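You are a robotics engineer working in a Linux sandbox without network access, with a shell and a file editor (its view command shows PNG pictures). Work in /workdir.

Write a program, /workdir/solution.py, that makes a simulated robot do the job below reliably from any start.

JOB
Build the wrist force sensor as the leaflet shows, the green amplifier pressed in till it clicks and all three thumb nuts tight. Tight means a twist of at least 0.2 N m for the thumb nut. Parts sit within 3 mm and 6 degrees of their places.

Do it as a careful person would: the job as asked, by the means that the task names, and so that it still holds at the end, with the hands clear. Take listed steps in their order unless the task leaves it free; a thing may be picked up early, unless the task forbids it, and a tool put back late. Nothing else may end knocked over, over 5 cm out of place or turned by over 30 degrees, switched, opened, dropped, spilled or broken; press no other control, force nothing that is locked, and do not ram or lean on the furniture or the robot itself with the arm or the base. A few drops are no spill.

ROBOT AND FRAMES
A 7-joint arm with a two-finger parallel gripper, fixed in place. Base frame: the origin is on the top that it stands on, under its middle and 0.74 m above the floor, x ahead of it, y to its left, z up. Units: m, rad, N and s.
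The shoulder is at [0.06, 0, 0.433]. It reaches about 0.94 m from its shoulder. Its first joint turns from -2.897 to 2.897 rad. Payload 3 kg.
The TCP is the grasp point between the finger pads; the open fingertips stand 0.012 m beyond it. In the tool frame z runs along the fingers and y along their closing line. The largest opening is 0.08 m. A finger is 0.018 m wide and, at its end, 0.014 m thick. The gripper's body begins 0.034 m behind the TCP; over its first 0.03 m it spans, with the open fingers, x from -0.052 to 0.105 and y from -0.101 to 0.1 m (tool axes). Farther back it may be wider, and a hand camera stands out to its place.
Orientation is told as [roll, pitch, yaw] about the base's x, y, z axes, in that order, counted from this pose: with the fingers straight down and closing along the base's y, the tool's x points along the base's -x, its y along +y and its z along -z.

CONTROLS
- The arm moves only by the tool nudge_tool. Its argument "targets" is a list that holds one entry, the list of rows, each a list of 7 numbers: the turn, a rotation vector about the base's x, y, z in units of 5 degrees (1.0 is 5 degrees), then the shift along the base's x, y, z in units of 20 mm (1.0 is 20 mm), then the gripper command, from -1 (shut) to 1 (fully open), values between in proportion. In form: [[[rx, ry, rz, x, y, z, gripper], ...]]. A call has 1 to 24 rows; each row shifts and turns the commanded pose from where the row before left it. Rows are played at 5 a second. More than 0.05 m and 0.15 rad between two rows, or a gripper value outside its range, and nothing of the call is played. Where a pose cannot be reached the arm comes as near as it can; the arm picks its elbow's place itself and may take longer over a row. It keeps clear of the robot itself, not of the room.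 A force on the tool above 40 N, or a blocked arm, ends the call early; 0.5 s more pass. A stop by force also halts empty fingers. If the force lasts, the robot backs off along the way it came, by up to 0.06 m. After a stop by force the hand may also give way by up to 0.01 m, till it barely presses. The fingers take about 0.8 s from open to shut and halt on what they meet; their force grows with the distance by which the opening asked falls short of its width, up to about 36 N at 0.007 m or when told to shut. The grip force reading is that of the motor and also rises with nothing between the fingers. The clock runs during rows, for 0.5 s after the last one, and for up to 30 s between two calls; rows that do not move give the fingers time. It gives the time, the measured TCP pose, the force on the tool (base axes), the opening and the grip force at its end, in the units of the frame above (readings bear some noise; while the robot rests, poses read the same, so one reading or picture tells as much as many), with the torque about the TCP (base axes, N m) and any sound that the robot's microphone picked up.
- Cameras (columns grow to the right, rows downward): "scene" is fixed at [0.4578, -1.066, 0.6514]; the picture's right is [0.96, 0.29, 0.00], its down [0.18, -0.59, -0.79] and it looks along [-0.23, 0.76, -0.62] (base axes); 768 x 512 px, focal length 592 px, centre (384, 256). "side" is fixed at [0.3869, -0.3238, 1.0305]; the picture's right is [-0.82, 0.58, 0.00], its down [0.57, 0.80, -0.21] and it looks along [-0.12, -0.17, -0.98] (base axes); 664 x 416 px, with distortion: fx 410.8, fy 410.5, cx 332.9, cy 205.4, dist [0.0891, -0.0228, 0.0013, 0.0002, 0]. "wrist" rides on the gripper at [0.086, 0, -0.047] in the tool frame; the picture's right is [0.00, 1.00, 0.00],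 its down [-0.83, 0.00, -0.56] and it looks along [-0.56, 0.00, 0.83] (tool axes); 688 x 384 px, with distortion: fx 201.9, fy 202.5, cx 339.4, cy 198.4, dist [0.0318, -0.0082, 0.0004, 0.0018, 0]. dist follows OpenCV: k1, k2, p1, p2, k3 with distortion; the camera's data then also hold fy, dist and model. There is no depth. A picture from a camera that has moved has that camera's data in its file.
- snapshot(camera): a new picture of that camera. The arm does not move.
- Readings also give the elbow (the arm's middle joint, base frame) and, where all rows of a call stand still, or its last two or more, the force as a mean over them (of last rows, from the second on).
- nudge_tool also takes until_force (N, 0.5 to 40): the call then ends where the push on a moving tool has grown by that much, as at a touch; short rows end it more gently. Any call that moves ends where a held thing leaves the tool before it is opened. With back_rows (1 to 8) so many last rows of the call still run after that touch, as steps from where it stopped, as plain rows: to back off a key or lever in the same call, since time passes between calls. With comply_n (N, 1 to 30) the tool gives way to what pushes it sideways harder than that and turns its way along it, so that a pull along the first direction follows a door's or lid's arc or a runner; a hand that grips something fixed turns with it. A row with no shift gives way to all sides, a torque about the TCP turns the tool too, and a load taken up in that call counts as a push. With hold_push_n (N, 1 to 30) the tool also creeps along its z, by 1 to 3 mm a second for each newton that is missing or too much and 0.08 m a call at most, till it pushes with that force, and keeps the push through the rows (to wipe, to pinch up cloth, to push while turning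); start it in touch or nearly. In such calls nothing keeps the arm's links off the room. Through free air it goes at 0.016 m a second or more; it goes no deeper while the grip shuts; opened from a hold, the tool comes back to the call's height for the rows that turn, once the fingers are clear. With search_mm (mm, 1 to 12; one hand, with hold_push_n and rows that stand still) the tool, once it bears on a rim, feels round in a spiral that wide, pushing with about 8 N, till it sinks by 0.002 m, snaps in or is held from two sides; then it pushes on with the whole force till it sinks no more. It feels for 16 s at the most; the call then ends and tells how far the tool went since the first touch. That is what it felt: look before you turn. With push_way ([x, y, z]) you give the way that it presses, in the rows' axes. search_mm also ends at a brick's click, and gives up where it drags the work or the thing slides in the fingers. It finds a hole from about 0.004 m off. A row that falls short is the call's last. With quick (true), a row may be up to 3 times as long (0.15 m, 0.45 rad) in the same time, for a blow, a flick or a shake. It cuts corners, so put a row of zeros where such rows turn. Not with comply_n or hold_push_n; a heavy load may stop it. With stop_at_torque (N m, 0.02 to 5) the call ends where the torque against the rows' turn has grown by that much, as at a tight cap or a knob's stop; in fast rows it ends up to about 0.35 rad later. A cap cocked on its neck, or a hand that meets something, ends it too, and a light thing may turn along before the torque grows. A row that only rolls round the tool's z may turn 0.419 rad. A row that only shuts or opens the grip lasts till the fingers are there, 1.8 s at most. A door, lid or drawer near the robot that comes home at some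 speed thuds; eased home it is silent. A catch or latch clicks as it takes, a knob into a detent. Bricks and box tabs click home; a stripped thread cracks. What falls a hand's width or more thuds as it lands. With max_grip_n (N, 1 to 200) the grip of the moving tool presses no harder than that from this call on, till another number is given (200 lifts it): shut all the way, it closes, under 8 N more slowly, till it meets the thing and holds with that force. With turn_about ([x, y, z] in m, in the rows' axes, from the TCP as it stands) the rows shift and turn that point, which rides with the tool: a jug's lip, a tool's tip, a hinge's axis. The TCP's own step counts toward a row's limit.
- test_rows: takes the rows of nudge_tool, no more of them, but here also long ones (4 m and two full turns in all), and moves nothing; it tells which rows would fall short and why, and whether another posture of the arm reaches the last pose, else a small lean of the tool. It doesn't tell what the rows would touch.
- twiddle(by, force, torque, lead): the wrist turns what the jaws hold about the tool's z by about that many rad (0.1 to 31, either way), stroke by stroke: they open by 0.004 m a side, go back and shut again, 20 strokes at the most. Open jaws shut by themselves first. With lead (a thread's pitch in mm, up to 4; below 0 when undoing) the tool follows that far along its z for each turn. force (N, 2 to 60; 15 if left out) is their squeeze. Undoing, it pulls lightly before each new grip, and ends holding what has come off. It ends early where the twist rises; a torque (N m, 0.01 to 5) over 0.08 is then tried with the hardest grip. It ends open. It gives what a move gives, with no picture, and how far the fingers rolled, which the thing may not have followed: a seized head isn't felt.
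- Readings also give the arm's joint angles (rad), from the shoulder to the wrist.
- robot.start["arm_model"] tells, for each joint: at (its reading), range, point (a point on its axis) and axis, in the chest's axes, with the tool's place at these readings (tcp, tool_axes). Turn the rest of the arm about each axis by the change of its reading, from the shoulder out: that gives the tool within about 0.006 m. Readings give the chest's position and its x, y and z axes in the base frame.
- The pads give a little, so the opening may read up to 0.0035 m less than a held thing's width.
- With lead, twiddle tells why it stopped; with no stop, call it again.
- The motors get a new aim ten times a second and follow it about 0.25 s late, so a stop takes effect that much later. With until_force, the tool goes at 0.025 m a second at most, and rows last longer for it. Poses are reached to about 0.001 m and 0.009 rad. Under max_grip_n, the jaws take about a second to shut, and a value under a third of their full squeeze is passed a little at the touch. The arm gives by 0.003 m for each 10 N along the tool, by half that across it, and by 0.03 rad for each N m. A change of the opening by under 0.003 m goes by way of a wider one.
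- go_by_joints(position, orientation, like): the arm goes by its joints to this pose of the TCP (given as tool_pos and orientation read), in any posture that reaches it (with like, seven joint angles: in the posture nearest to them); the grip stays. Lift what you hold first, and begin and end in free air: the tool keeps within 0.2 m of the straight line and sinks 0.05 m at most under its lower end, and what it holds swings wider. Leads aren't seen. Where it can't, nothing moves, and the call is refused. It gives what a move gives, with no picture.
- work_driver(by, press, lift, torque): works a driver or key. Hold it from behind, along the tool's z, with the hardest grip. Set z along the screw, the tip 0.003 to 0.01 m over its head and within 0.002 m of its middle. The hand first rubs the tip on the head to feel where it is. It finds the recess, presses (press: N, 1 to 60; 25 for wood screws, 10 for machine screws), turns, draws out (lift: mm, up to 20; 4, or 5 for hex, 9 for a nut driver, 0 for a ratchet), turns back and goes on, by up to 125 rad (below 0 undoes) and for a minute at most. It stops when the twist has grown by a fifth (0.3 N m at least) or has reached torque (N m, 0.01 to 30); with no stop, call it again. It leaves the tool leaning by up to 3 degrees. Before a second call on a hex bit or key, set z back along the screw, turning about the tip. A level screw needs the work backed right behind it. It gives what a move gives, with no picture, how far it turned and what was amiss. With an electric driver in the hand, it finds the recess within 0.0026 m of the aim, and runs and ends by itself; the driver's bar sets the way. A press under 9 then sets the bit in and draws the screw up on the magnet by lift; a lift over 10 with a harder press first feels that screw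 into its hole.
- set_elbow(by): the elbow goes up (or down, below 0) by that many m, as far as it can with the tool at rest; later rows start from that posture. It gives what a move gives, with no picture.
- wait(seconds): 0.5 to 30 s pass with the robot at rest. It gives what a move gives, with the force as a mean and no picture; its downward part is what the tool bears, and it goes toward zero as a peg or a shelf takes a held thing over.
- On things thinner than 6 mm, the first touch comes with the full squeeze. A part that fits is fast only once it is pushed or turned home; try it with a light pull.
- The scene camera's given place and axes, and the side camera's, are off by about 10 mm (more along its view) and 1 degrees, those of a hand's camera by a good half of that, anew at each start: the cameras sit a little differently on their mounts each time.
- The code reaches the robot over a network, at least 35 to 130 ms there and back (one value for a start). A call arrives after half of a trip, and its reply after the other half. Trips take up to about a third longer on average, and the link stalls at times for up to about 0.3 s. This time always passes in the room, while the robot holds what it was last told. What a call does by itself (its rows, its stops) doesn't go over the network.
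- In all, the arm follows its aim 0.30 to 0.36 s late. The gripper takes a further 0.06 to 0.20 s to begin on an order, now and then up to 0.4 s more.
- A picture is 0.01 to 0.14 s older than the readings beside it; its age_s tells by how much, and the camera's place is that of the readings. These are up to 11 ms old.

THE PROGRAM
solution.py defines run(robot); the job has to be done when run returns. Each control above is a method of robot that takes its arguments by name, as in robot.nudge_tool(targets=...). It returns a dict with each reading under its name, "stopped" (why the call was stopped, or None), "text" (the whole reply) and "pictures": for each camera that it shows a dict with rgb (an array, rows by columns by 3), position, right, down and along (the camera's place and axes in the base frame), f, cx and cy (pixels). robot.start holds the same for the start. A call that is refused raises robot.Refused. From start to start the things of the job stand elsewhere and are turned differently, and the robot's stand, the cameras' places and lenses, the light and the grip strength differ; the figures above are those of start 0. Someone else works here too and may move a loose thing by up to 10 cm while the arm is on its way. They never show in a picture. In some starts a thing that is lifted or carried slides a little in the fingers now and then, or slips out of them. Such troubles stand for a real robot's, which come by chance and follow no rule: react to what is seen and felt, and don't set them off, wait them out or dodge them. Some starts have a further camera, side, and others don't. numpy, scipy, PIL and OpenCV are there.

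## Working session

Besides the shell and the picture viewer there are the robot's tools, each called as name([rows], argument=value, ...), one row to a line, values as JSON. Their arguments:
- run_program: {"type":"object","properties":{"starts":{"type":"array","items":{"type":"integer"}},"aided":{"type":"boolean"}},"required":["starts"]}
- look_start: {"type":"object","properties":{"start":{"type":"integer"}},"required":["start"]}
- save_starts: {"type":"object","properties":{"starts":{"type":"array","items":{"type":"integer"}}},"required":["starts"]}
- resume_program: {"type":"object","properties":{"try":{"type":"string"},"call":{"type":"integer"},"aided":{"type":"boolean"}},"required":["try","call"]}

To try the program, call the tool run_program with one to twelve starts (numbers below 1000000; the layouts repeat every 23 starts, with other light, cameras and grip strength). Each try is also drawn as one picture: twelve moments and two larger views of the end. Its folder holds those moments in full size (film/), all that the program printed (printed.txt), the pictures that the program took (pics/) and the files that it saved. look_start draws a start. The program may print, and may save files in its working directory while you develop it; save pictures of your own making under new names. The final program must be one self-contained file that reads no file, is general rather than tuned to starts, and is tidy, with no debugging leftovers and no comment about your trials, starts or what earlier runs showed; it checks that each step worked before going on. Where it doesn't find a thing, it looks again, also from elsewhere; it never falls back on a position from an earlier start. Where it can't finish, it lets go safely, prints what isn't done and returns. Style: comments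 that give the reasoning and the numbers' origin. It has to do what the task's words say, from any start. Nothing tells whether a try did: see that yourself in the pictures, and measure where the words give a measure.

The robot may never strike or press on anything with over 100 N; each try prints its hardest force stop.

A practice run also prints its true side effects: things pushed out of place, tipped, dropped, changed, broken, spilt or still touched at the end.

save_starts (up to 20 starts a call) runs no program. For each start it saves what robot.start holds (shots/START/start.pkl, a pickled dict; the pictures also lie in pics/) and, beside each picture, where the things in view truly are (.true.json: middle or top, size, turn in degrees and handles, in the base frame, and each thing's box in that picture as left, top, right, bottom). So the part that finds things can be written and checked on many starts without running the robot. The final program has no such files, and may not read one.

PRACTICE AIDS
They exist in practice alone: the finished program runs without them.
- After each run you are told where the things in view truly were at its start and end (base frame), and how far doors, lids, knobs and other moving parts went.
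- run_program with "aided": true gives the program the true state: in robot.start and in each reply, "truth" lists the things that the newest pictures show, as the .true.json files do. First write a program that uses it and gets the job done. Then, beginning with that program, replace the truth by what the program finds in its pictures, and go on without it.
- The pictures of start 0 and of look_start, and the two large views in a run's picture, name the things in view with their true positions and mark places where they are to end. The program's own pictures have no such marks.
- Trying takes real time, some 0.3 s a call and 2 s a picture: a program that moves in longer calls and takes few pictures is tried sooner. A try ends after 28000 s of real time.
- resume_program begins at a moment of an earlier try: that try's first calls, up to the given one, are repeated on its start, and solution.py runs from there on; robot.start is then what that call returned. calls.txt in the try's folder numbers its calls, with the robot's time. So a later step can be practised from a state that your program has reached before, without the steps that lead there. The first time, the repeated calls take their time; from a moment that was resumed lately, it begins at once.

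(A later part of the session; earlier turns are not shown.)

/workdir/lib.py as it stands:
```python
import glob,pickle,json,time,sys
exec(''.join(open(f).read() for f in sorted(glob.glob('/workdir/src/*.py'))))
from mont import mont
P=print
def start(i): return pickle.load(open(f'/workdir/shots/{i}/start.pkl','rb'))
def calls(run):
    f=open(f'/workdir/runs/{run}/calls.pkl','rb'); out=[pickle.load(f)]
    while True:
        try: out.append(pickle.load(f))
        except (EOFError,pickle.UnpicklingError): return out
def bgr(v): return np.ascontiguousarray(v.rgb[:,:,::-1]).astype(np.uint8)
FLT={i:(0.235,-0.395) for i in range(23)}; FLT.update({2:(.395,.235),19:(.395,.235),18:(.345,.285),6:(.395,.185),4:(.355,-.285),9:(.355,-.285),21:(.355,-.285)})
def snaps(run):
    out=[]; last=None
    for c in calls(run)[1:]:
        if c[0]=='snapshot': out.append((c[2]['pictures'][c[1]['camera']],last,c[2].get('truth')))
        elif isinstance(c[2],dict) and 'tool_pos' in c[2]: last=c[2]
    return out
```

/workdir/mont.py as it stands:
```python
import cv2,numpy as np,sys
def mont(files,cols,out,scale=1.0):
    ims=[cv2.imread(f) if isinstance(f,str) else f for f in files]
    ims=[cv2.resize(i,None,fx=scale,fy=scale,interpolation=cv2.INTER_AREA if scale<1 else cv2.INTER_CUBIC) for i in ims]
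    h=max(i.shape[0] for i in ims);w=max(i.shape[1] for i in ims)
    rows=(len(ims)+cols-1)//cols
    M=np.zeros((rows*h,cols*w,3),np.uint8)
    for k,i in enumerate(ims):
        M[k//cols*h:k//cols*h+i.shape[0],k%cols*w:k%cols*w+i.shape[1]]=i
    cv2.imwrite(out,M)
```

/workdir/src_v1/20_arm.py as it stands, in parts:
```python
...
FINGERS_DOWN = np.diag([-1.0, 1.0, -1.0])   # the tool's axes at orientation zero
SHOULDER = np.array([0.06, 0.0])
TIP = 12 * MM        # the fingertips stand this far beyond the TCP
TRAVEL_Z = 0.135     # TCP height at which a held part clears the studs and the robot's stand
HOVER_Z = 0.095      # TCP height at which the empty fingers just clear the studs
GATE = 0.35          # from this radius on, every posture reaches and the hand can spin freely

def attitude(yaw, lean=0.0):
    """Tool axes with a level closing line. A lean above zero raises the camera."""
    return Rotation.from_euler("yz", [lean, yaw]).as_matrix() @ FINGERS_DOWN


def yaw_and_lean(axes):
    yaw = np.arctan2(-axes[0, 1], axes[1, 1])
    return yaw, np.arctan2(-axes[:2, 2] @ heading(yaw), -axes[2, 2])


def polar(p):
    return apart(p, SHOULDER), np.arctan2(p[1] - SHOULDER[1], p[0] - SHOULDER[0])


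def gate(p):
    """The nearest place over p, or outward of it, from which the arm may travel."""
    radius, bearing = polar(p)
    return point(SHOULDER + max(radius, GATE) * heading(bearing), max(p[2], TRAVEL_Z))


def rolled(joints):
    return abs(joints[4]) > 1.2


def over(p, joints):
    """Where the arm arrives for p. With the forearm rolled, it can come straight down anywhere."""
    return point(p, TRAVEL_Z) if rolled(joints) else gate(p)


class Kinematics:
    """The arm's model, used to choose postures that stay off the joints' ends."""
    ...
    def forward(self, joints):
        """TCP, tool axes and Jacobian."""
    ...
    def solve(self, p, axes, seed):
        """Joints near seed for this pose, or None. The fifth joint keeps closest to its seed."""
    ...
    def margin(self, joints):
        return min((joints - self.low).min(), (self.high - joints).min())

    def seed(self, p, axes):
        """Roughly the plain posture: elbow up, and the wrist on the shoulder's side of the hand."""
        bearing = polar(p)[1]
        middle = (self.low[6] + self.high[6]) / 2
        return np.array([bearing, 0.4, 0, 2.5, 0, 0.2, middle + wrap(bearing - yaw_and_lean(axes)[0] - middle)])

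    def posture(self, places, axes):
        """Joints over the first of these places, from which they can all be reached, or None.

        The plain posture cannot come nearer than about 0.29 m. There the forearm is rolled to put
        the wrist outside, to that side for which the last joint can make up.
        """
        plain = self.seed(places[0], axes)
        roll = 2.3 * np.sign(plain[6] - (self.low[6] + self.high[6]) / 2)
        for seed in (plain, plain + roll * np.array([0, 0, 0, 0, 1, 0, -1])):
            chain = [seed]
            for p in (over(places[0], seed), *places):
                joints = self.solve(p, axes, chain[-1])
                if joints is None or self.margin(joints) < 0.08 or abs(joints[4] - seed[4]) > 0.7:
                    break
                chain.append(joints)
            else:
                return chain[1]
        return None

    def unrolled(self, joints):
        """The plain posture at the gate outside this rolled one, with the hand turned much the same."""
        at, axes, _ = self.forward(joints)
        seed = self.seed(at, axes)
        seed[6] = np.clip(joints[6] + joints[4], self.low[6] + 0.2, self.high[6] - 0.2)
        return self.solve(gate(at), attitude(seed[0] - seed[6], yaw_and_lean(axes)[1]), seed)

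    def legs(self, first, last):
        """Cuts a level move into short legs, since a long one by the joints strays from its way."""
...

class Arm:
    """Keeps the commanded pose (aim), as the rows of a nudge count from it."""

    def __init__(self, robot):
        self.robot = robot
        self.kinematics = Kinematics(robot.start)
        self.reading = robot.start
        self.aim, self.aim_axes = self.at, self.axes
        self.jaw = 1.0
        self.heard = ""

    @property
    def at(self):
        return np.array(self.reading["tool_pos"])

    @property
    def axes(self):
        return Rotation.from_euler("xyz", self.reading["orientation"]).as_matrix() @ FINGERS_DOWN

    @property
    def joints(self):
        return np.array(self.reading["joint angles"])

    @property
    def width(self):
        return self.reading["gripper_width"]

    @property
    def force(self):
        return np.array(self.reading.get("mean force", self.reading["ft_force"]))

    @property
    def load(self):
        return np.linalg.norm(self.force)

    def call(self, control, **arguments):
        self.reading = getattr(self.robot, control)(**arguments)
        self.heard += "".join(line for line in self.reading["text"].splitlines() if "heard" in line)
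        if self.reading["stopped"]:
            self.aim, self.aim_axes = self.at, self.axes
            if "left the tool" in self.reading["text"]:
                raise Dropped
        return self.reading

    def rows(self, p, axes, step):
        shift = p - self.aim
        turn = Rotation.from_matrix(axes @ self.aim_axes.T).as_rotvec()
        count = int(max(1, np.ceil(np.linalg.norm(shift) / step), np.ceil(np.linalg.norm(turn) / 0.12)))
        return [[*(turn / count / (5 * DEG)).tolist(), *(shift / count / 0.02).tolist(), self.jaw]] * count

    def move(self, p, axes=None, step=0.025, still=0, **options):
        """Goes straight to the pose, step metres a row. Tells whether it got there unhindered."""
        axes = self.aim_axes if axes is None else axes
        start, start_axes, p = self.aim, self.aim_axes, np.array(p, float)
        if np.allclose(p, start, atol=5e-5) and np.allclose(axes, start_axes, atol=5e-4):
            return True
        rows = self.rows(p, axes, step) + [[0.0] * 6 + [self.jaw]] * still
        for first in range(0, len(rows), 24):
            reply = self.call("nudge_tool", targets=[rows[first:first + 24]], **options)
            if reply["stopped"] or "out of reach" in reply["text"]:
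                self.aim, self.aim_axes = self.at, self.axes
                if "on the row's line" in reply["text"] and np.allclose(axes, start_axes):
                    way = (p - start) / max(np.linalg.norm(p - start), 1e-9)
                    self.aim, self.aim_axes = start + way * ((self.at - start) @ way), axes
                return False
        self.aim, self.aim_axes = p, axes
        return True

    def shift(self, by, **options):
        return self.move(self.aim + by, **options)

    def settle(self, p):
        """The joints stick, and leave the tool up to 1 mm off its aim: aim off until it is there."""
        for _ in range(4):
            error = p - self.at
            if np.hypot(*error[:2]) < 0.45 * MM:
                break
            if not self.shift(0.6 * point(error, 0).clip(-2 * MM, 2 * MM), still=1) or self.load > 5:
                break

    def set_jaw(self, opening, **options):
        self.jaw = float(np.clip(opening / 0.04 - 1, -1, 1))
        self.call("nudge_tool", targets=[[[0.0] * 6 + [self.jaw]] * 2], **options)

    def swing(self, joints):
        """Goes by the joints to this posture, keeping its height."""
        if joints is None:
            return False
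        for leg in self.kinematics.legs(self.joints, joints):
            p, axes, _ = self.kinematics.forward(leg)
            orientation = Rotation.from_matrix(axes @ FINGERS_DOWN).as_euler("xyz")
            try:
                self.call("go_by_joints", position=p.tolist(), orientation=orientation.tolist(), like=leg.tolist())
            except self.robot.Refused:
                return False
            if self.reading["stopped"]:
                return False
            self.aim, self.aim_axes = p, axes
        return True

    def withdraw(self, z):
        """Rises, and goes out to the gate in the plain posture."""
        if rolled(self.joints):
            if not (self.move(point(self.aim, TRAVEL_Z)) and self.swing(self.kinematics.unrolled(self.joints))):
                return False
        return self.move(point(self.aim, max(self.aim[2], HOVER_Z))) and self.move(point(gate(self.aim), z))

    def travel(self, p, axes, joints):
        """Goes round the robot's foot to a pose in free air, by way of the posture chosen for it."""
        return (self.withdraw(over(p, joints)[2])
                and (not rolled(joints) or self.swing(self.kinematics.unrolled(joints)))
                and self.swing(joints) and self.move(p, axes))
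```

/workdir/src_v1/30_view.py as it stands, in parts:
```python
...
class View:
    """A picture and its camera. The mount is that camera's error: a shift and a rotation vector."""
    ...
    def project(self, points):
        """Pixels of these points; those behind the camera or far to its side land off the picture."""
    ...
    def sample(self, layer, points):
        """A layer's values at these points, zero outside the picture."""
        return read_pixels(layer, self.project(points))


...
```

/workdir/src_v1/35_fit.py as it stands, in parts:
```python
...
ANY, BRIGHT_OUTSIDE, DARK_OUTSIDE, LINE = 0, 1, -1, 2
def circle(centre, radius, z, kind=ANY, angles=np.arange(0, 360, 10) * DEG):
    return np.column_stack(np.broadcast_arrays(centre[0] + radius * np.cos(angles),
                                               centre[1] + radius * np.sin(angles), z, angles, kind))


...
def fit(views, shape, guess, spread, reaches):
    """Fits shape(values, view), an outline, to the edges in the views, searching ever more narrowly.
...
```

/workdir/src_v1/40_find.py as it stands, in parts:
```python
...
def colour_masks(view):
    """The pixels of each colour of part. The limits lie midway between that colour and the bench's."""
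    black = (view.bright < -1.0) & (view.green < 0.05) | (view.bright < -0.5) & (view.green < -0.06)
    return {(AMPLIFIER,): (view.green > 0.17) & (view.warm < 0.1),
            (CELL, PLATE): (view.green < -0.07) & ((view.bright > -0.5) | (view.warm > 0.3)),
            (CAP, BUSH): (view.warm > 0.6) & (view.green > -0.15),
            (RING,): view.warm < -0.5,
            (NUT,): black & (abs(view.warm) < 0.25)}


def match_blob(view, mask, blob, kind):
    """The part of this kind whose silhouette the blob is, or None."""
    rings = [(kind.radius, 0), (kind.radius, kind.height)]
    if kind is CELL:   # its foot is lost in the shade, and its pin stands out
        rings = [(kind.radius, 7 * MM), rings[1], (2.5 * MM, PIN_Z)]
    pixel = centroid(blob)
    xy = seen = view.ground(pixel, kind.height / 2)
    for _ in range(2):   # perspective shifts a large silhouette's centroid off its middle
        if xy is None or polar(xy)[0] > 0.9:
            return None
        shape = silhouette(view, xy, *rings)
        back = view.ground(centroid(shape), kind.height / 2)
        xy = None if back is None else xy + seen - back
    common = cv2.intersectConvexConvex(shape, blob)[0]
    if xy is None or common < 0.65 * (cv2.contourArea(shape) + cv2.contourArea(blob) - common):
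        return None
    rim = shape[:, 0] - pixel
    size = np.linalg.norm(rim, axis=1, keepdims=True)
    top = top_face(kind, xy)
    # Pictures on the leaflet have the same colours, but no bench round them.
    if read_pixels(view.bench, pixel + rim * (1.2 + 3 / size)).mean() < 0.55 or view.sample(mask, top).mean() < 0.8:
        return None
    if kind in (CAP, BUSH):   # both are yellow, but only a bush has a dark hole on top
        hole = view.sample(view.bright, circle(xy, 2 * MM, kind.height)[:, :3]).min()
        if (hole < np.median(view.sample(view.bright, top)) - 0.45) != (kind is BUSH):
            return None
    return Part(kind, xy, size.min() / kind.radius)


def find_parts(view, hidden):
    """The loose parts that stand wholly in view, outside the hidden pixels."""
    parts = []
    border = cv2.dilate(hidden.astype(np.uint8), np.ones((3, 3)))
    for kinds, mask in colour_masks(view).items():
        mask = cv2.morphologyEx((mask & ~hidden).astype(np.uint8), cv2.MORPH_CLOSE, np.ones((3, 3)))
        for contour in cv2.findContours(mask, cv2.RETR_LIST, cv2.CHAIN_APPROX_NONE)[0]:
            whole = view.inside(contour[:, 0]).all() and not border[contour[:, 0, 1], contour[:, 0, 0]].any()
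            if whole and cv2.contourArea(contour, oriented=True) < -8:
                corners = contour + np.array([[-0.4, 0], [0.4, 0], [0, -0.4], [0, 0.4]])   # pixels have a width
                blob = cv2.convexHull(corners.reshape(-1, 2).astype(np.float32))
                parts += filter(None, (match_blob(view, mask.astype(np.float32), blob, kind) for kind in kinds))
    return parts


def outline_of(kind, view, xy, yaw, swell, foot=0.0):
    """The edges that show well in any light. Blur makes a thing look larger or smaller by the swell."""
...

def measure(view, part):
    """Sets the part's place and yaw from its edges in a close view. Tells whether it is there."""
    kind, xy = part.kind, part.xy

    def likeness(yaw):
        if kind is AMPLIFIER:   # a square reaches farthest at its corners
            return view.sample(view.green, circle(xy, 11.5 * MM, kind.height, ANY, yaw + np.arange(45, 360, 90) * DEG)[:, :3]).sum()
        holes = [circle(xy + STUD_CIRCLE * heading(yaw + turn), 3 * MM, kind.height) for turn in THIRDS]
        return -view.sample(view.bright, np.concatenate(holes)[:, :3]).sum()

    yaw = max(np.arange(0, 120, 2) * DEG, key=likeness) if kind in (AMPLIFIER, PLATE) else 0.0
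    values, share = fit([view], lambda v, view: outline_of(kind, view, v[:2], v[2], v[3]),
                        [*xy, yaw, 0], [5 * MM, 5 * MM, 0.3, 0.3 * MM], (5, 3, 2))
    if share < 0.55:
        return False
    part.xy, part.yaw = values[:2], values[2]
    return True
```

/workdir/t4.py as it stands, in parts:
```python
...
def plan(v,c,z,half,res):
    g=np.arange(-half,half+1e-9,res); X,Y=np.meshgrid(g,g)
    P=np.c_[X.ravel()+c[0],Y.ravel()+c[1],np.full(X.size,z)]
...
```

```bash
cd /workdir; cat > src/10_head.py <<'E'
"""Builds the wrist force sensor in the leaflet's order.

The hand's camera finds the flange and the parts. Each part is measured again from close by, carried
low and round the sensor, and set in by feel; then the step is checked. A part that gets away is
looked for, stood upright on the bench and taken again.
"""
from dataclasses import dataclass
from functools import cache

import cv2
import numpy as np
from scipy.optimize import least_squares
from scipy.spatial.transform import Rotation

MM = 0.001
DEG = np.pi / 180
UP = np.array([0.0, 0.0, 1.0])


class Trouble(Exception):
    """The work cannot go on; the text says what is amiss."""


class Dropped(Exception):
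    """The part has left the fingers."""


def wrap(angle, period=2 * np.pi):
    return (angle + period / 2) % period - period / 2


def heading(angle):
    return np.array([np.cos(angle), np.sin(angle)])


def bearing(origin, p):
    return np.arctan2(p[1] - origin[1], p[0] - origin[0])


def apart(a, b):
    """Distance in plan."""
    return float(np.hypot(a[0] - b[0], a[1] - b[1]))


def point(xy, z):
    return np.array([xy[0], xy[1], z])
E
cat > src/15_parts.py <<'E'


# ---------------------------------------------------------------- the kit

# Sizes as measured in close pictures and with the fingers; heights count from the bench.
RIM_R, RIM_Z = 66 * MM, 15.5 * MM            # the flange's metal rim
DISC_R, DISC_Z = 55 * MM, 21.7 * MM          # the black disc on it
SOCKET_HALF, SOCKET_Z = 13 * MM, 26 * MM     # middle line of the cream socket's frame
STUD_CIRCLE, STUD_R, STUD_Z = 42 * MM, 4 * MM, 78 * MM
POCKET_CIRCLE = 38 * MM                      # the pockets lie midway between the studs
THIRDS = np.arange(3) * 120 * DEG
RING_WALL = 58.1 * MM                        # radius of the middle of the ring's wall
BOSS_Z, PIN_Z = 21 * MM, 25 * MM             # the tops of the plate's boss and of a cell's pin
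BORE_R = 4.8 * MM                            # the holes in the plate and the bushes
NUT_HOME = 68 * MM                           # a tight nut's foot, on the bush
PITCH = 1.25                                 # mm, the usual one for the studs' 8 mm


@dataclass(frozen=True)
class Kind:
    name: str
    colour: str
    radius: float    # of the body
    height: float    # of the body, without a pin or boss
    width: float     # where the fingers take it
    grip: float      # height of the fingertips over its foot
    entry: float     # height of its foot where it meets its place in the sensor
    seat: float      # height of its foot when it is set in


# Each grip is as low as it can be with the hand's body, which begins 46 mm behind the fingertips,
# still above the studs when the part is seated. So a cell goes by its pin.
AMPLIFIER = Kind("amplifier", "green", *np.array([12.5, 16, 21, 8.5, 26, 22]) * MM)
CELL = Kind("load cell", "metal", *np.array([12.7, 16, 8, 18, 22, 16]) * MM)
CAP = Kind("load cap", "yellow", *np.array([8.5, 11.5, 18, 3, 41, 34]) * MM)
RING = Kind("housing ring", "blue", *np.array([60.3, 30, 4.3, 20, 22, 16]) * MM)
PLATE = Kind("tool plate", "metal", *np.array([60.8, 7, 29.4, 10, 78, 46]) * MM)
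BUSH = Kind("preload bush", "yellow", *np.array([9.8, 14.7, 20, 4, 78, 53]) * MM)
NUT = Kind("thumb nut", "black", *np.array([12.4, 16, 26, 4, 78, 76]) * MM)
KINDS = (AMPLIFIER, CELL, CAP, RING, PLATE, BUSH, NUT)
LARGE = (RING, PLATE)

# Half sections, from the middle of the foot round to the top: radius and height in mm, and whether
# the stretch up to that corner is a marking: the chip, the red band, a hole.
SECTIONS = {
    AMPLIFIER: [(0, 0, 0), (10.5, 0, 0), (10.5, 16, 0), (4.6, 16, 0), (0, 16, 1)],
    CELL: [(0, 0, 0), (12.7, 0, 0), (12.7, 9.5, 0), (12.7, 15, 1), (12, 16, 0), (4, 16, 0), (4, 25, 0), (0, 25, 0)],
    CAP: [(0, 0, 0), (4.3, 0, 1), (8.5, 0, 0), (8.5, 11.5, 0), (0, 11.5, 0)],
    RING: [(56, 0, 0), (60.3, 0, 0), (60.3, 30, 0), (56, 30, 0), (56, 0, 0)],
    PLATE: [(0, 0, 0), (60.8, 0, 0), (60.8, 7, 0), (14.7, 7, 0), (14.7, 21, 0), (0, 21, 0)],
    BUSH: [(0, 0, 0), (4.8, 0, 1), (9.8, 0, 0), (9.8, 14.7, 0), (4.8, 14.7, 0), (0, 14.7, 1)],
    NUT: [(0, 0, 0), (9, 0, 0), (9, 4, 0), (12.6, 4, 0), (12.6, 16, 0), (0, 16, 0)],
}


@cache
def skin(kind):
    """Patches of a part's surface, from the middle of its body: places, normals times area, and markings."""
    count, size = (48, 12) if kind in LARGE else (16, 4)
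    angles = (np.arange(count) + 0.5) * 2 * np.pi / count
    rounds = outward = np.c_[heading(angles).T, np.zeros(count)]
    if kind is AMPLIFIER:   # it is square
        rounds = rounds / abs(rounds).max(1, keepdims=True)
        outward = np.trunc(rounds * 1.01)
    places, normals, marks = [], [], []
    for (r0, z0, _), (r1, z1, marked) in zip(SECTIONS[kind], SECTIONS[kind][1:]):
        steps = int(np.ceil(np.hypot(r1 - r0, z1 - z0) / size))
        for share in (np.arange(steps) + 0.5) / steps:
            r, z = r0 + share * (r1 - r0), z0 + share * (z1 - z0)
            places.append((r * rounds + z * UP) * MM - kind.height / 2 * UP)
            normals.append(((z1 - z0) * outward - (r1 - r0) * UP) * 2 * np.pi * r / count / steps)
            marks += [marked] * count
    return np.concatenate(places), np.concatenate(normals), np.array(marks, bool)


@dataclass(eq=False)
class Part:
    """A part and its pose: the middle of its body, and its axes, of which z points to its top."""
    kind: Kind
    middle: np.ndarray
    axes: np.ndarray
    detail: float = 0.0   # how large it showed when last seen, in pixels to the metre

    @property
    def xy(self):
        return self.middle[:2]

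    @property
    def yaw(self):
        return bearing((0, 0), self.axes[:, 0])

    @property
    def tilt(self):
        return np.arccos(np.clip(self.axes[2, 2], -1, 1))

    @property
    def foot(self):
        return self.points[:, 2].min()

    @property
    def stands(self):
        """Whether it stands upright on the bench. No part can rest there at a small tilt."""
        return self.tilt < (5 if self.kind in LARGE else 25) * DEG and self.middle[2] < self.kind.height / 2 + 3 * MM

    @property
    def points(self):
        return self.middle + skin(self.kind)[0] @ self.axes.T

    def moved(self, shift, turn):
        return Part(self.kind, shift + turn @ self.middle, turn @ self.axes)


def standing(kind, xy, yaw=0.0, foot=0.0):
    return Part(kind, point(xy, foot + kind.height / 2), Rotation.from_euler("z", yaw).as_matrix())
E
python - <<'E'
import re
s=open('/workdir/src/20_arm.py').read()
s=s.replace('''def attitude(yaw, lean=0.0):
    """Tool axes with a level closing line. A lean above zero raises the camera."""
    return Rotation.from_euler("yz", [lean, yaw]).as_matrix() @ FINGERS_DOWN
''','''def attitude(yaw, lean=0.0):
    """Tool axes with a level closing line. A lean above zero raises the camera."""
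    return Rotation.from_euler("yz", np.transpose([lean, yaw])).as_matrix() @ FINGERS_DOWN
''')
s=s.replace('''    return yaw, np.arctan2(-axes[:2, 2] @ heading(yaw), -axes[2, 2])
''','''    return np.array([yaw, np.arctan2(-axes[:2, 2] @ heading(yaw), -axes[2, 2])])
''')
s=s.replace('''    return apart(p, SHOULDER), np.arctan2(p[1] - SHOULDER[1], p[0] - SHOULDER[0])
''','''    return apart(p, SHOULDER), bearing(SHOULDER, p)
''')
s=s.replace('''    """The nearest place over p, or outward of it, from which the arm may travel."""
    radius, bearing = polar(p)
    return point(SHOULDER + max(radius, GATE) * heading(bearing), max(p[2], TRAVEL_Z))
''','''    """The nearest place, p itself or outward of it, from which the arm may travel."""
    radius, angle = polar(p)
    return point(SHOULDER + max(radius, GATE) * heading(angle), p[2])
''')
s=s.replace('''    return point(p, TRAVEL_Z) if rolled(joints) else gate(p)
''','''    above = point(p, max(p[2], TRAVEL_Z))
    return above if rolled(joints) else gate(above)
''')
s=s.replace('''        bearing = polar(p)[1]
        middle = (self.low[6] + self.high[6]) / 2
        return np.array([bearing, 0.4, 0, 2.5, 0, 0.2, middle + wrap(bearing - yaw_and_lean(axes)[0] - middle)])
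''','''        angle, middle = polar(p)[1], (self.low[6] + self.high[6]) / 2
        return np.array([angle, 0.4, 0, 2.5, 0, 0.2, middle + wrap(angle - yaw_and_lean(axes)[0] - middle)])

    def chain(self, poses, joints):
        """The joints at each of these poses in turn, or None if one is out of reach from the one before."""
        chain = []
        for p, axes in poses:
            joints = self.solve(p, axes, joints)
            if joints is None or self.margin(joints) < 0.08:
                return None
            chain.append(joints)
        return chain
''')
s=s.replace('''            chain = [seed]
            for p in (over(places[0], seed), *places):
                joints = self.solve(p, axes, chain[-1])
                if joints is None or self.margin(joints) < 0.08 or abs(joints[4] - seed[4]) > 0.7:
                    break
                chain.append(joints)
            else:
                return chain[1]
        return None
''','''            chain = self.chain([(p, axes) for p in (over(places[0], seed), *places)], seed)
            if chain and all(abs(joints[4] - seed[4]) < 0.7 for joints in chain):
                return chain[0]
        return None
''')
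i=s.index('class Arm:')
s=s[:i]+'''class Arm:
    """Keeps the commanded pose (aim), as the rows of a nudge count from it."""

    def __init__(self, robot):
        self.robot = robot
        self.kinematics = Kinematics(robot.start)
        self.reading = robot.start
        self.aim, self.aim_axes = self.at, self.axes
        self.jaw = 1.0
        self.holding = None   # the width of what the fingers hold
        self.snapped = False

    @property
    def at(self):
        return np.array(self.reading["tool_pos"])

    @property
    def axes(self):
        return Rotation.from_euler("xyz", self.reading["orientation"]).as_matrix() @ FINGERS_DOWN

    @property
    def joints(self):
        return np.array(self.reading["joint angles"])

    @property
    def width(self):
        return self.reading["gripper_width"]

    @property
    def force(self):
        return np.array(self.reading.get("mean force", self.reading["ft_force"]))

    def call(self, control, **arguments):
        self.reading = getattr(self.robot, control)(**arguments)
        text = self.reading["text"]
        self.snapped |= any("heard" in line and ("snap" in line or "click" in line) for line in text.splitlines())
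        if self.reading["stopped"] or control == "twiddle" or "hold_push_n" in arguments:
            self.aim, self.aim_axes = self.at, self.axes
        if self.holding and ("left the tool" in text or self.width < 0.4 * self.holding):
            self.holding = None
            raise Dropped
        return self.reading

    def follow(self, poses, step=0.025, still=0, **options):
        """Goes straight from pose to pose, step metres a row. Tells whether it got there unhindered."""
        rows, last, last_axes = [], self.aim, self.aim_axes
        for p, axes in poses:
            shift, turn = p - last, Rotation.from_matrix(axes @ last_axes.T).as_rotvec()
            count = int(np.ceil(max(np.linalg.norm(shift) / step, np.linalg.norm(turn) / 0.13) - 0.004))
            if count:
                rows += [[*(turn / count / (5 * DEG)).tolist(), *(shift / count / 0.02).tolist(), self.jaw]] * count
                last, last_axes = p, axes
        rows += [[0.0] * 6 + [self.jaw]] * still
        for first in range(0, len(rows), 24):
            reply = self.call("nudge_tool", targets=[rows[first:first + 24]], **options)
            if reply["stopped"] or "out of reach" in reply["text"]:
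                self.aim, self.aim_axes = self.at, self.axes
                return False
        self.aim, self.aim_axes = last, last_axes
        return True

    def move(self, p, axes=None, **options):
        start, start_axes = self.aim, self.aim_axes
        if self.follow([(p, start_axes if axes is None else axes)], **options):
            return True
        if axes is None and "on the row's line" in self.reading["text"]:   # a touch leaves the aim on that line
            way = (p - start) / np.linalg.norm(p - start)
            self.aim, self.aim_axes = start + way * ((self.at - start) @ way), start_axes
        return False

    def shift(self, by, **options):
        return self.move(self.aim + by, **options)

    def rise(self, z):
        return self.move(point(self.aim, max(self.aim[2], z)))

    def settle(self, p):
        """The joints stick, and leave the tool up to 1 mm off its aim: aim off until it is there."""
        for _ in range(4):
            if apart(p, self.at) < 0.45 * MM or np.linalg.norm(self.force) > 4:
                break
            self.shift(0.6 * point(p - self.at, 0).clip(-2 * MM, 2 * MM), still=1)

    def pause(self, rows=2, **options):
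        return self.call("nudge_tool", targets=[[[0.0] * 6 + [self.jaw]] * rows], **options)

    def open(self, opening):
        self.holding = None
        self.jaw = float(np.clip(opening / 0.04 - 1, -1, 1))
        self.pause()

    def grip(self, force):
        self.jaw = -1.0
        self.pause(max_grip_n=force)

    def swing(self, joints):
        """Goes by the joints to this posture, keeping its height."""
        if joints is None:
            return False
        for leg in self.kinematics.legs(self.joints, joints):
            p, axes, _ = self.kinematics.forward(leg)
            orientation = Rotation.from_matrix(axes @ FINGERS_DOWN).as_euler("xyz")
            try:
                self.call("go_by_joints", position=p.tolist(), orientation=orientation.tolist(), like=leg.tolist())
            except self.robot.Refused:
                return False
            if self.reading["stopped"]:
                return False
            self.aim, self.aim_axes = p, axes
        return True

    def withdraw(self, z):
        """Rises, and goes out to the gate in the plain posture."""
        if rolled(self.joints) and not (self.rise(TRAVEL_Z) and self.swing(self.kinematics.unrolled(self.joints))):
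            return False
        return self.rise(HOVER_Z) and self.move(gate(point(self.aim, TRAVEL_Z if z < 0.2 else z))) and self.rise(z)

    def travel(self, p, axes, joints, z=TRAVEL_Z):
        """Goes round the robot's foot, no lower than z, to a pose in free air by the posture chosen for it."""
        plain = self.kinematics.unrolled(joints) if rolled(joints) else joints
        if plain is None:
            return False
        place, turn, _ = self.kinematics.forward(plain)
        stages = [self.kinematics.solve(point(place, z), turn, plain)] if z > place[2] + 5 * MM else []
        stages += [plain, joints] if rolled(joints) else [plain]
        return self.withdraw(max(z, place[2])) and all(map(self.swing, stages)) and self.move(p, axes)
'''
open('/workdir/src/20_arm.py','w').write(s)
E
```

```text
(no output)
```

```bash
cd /workdir; python - <<'E'
s=open('src/20_arm.py').read()
s=s.replace('''        return self.rise(HOVER_Z) and self.move(gate(point(self.aim, TRAVEL_Z if z < 0.2 else z))) and self.rise(z)
''','''        return self.rise(HOVER_Z) and self.move(gate(point(self.aim, z)))
''')
s=s.replace('''        stages = [self.kinematics.solve(point(place, z), turn, plain)] if z > place[2] + 5 * MM else []
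''','''        z = max(z, place[2], self.aim[2])
        stages = [self.kinematics.solve(point(place, z), turn, plain)] if z > place[2] + 10 * MM else []
''')
s=s.replace("self.withdraw(max(z, place[2]))","self.withdraw(z)")
open('src/20_arm.py','w').write(s)

s=open('src/40_find.py').read()
s=s.replace('''    return {(AMPLIFIER,): (view.green > 0.17) & (view.warm < 0.1),
            (CELL, PLATE): (view.green < -0.07) & ((view.bright > -0.5) | (view.warm > 0.3)),
            (CAP, BUSH): (view.warm > 0.6) & (view.green > -0.15),
            (RING,): view.warm < -0.5,
            (NUT,): black & (abs(view.warm) < 0.25)}
''','''    return {"green": (view.green > 0.17) & (view.warm < 0.1),
            "metal": (view.green < -0.07) & ((view.bright > -0.5) | (view.warm > 0.3)),
            "yellow": (view.warm > 0.6) & (view.green > -0.15),
            "blue": view.warm < -0.5,
            "black": black & (abs(view.warm) < 0.25)}
''')
s=s.replace('''    return Part(kind, xy, size.min() / kind.radius)
''','''    return Part(kind, point(xy, kind.height / 2), np.eye(3), size.min() / kind.radius)
''')
s=s.replace('''    for kinds, mask in colour_masks(view).items():
''','''    for colour, mask in colour_masks(view).items():
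        kinds = [kind for kind in KINDS if kind.colour == colour]
''')
i=s.index('def measure(view, part):')
s=s[:i]+'''def measure(view, part):
    """The standing part as its edges in a close view place it, or None if it is not there."""
    kind, xy = part.kind, part.xy

    def likeness(yaw):
        if kind is AMPLIFIER:   # a square reaches farthest at its corners
            corners = circle(xy, 11.5 * MM, kind.height, ANY, yaw + np.arange(45, 360, 90) * DEG)
            return view.sample(view.green, corners[:, :3]).sum()
        holes = [circle(xy + STUD_CIRCLE * heading(yaw + turn), 3 * MM, kind.height) for turn in THIRDS]
        return -view.sample(view.bright, np.concatenate(holes)[:, :3]).sum()

    yaw = max(np.arange(0, 120, 2) * DEG, key=likeness) if kind in (AMPLIFIER, PLATE) else 0.0
    values, share = fit([view], lambda v, view: outline_of(kind, view, v[:2], v[2], v[3]),
                        [*xy, yaw, 0], [5 * MM, 5 * MM, 0.3, 0.3 * MM], (5, 3, 2))
    return standing(kind, values[:2], values[2]) if share > 0.55 else None
'''
open('src/40_find.py','w').write(s)
E
cat > t14.py <<'E'
from lib import *
S=snaps('014_start31')
def pose(r): return np.array(r['tool_pos']),Rotation.from_euler("xyz", r["orientation"]).as_matrix() @ FINGERS_DOWN
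def V(i,m=np.zeros(6)):
    p,r,t=S[i]; at,ax=pose(r)
    return View(p,m,at+ax@(11*MM,0,TIP+2*MM))
m=np.array([5.66695578,-7.13067041,0.37045858,-11.92646281,-7.14590477,-4.44807733])/1000
def outline_in_hand(view,part,swell=0):
    kind=part.kind; top=kind.height/2
    front=bearing((0,0),part.axes.T@(view.place-part.middle))
    if kind is PLATE:
        o=[circle((0,0),kind.radius,top,ANY,front+np.linspace(25,100,14)*DEG*s) for s in (1,-1)]
        o+=[circle(STUD_CIRCLE*heading(t),BORE_R,top,BRIGHT_OUTSIDE)[::2] for t in THIRDS if abs(wrap(t-front))<100*DEG]
        o+=[circle((0,0),3.7*MM,BOSS_Z-top,BRIGHT_OUTSIDE)[::3]]
    else:
        o=[circle((0,0),kind.radius,-top,ANY,front+np.linspace(-40,40,14)*DEG), circle((0,0),2*RING_WALL-kind.radius,top,ANY,front+np.linspace(-60,60,14)*DEG),
           circle((0,0),2*RING_WALL-kind.radius,-top,ANY,front+np.pi+np.linspace(-50,50,14)*DEG)]
    o=np.concatenate(o); o[:,:3]=part.middle+o[:,:3]@part.axes.T; o[:,3]+=part.yaw
    return o
ims=[]
for kind,i0,ids in ((PLATE,64,(66,67,68)),(RING,57,(59,60,61))):
    v=V(i0,m); p=measure(v,standing(kind,(0.115,-0.56) if kind is PLATE else (0.347,-0.572))); print(p.middle,np.degrees(p.yaw))
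    at,ax=pose(S[i0+1][1]); held=p.moved(-ax.T@at,ax.T); held.middle[1]=RING_WALL if kind is RING else 0; print(held.middle)
    for i in ids:
        v=V(i,m); at,ax=pose(S[i][1])
        def slid(x):
            h=Part(kind,held.middle,held.axes@Rotation.from_euler('z',x[3]).as_matrix())
            return h.moved(np.array([x[0],0,x[1]]),Rotation.from_euler('y',x[2]).as_matrix())
        for g in ([0,0,0,0],[2*MM,3*MM,3*DEG,5*DEG]):
            x,sh=fit([v],lambda x,v: outline_in_hand(v,slid(x).moved(at,ax)),g,[2*MM,2*MM,3*DEG,6*DEG],(12,6,3,2))
            print(i,np.round(x[:2]*1000,2),np.degrees(x[2:]).round(2),round(sh,2))
        im=cv2.resize(bgr(v),None,fx=2,fy=2)
        for u in v.project(outline_in_hand(v,held.moved(at,ax))[:,:3]): cv2.circle(im,tuple((u*2+0.5).astype(int)),2,(0,0,255),-1)
        ims.append(im[200:,300:1300])
mont([ims[1],ims[4]],1,'v/a.png')
E
python t14.py
```

```text
[ 0.11499469 -0.55959749  0.0035    ] 115.06451431699665
[8.87905133e-06 0.00000000e+00 1.85004187e-02]
66 [-0.39 -0.12] [-2.19 -0.59] 0.43
66 [ 0.91 -1.01] [-0.22 -0.22] 0.64
67 [-0.61  0.38] [-2.5  -0.28] 0.62
67 [-0.64  0.38] [-2.45  0.33] 0.62
68 [-0.3   0.09] [-2.32  0.15] 0.67
68 [-0.3   0.09] [-2.32  0.16] 0.67
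[ 0.34688491 -0.57133292  0.015     ] 0.0
[-0.00035661  0.0581      0.01801517]
59 [ 0.29 -1.14] [-0.95 -0.  ] 0.61
59 [ 0.29 -1.14] [-0.95  5.  ] 0.61
60 [ 0.43 -1.04] [-1.03  0.  ] 0.69
60 [-4.33  8.53] [6.23 5.  ] 0.32
61 [ 0.11 -1.27] [-0.88 -0.  ] 0.71
61 [3.75 0.58] [5.54 5.  ] 0.31
```

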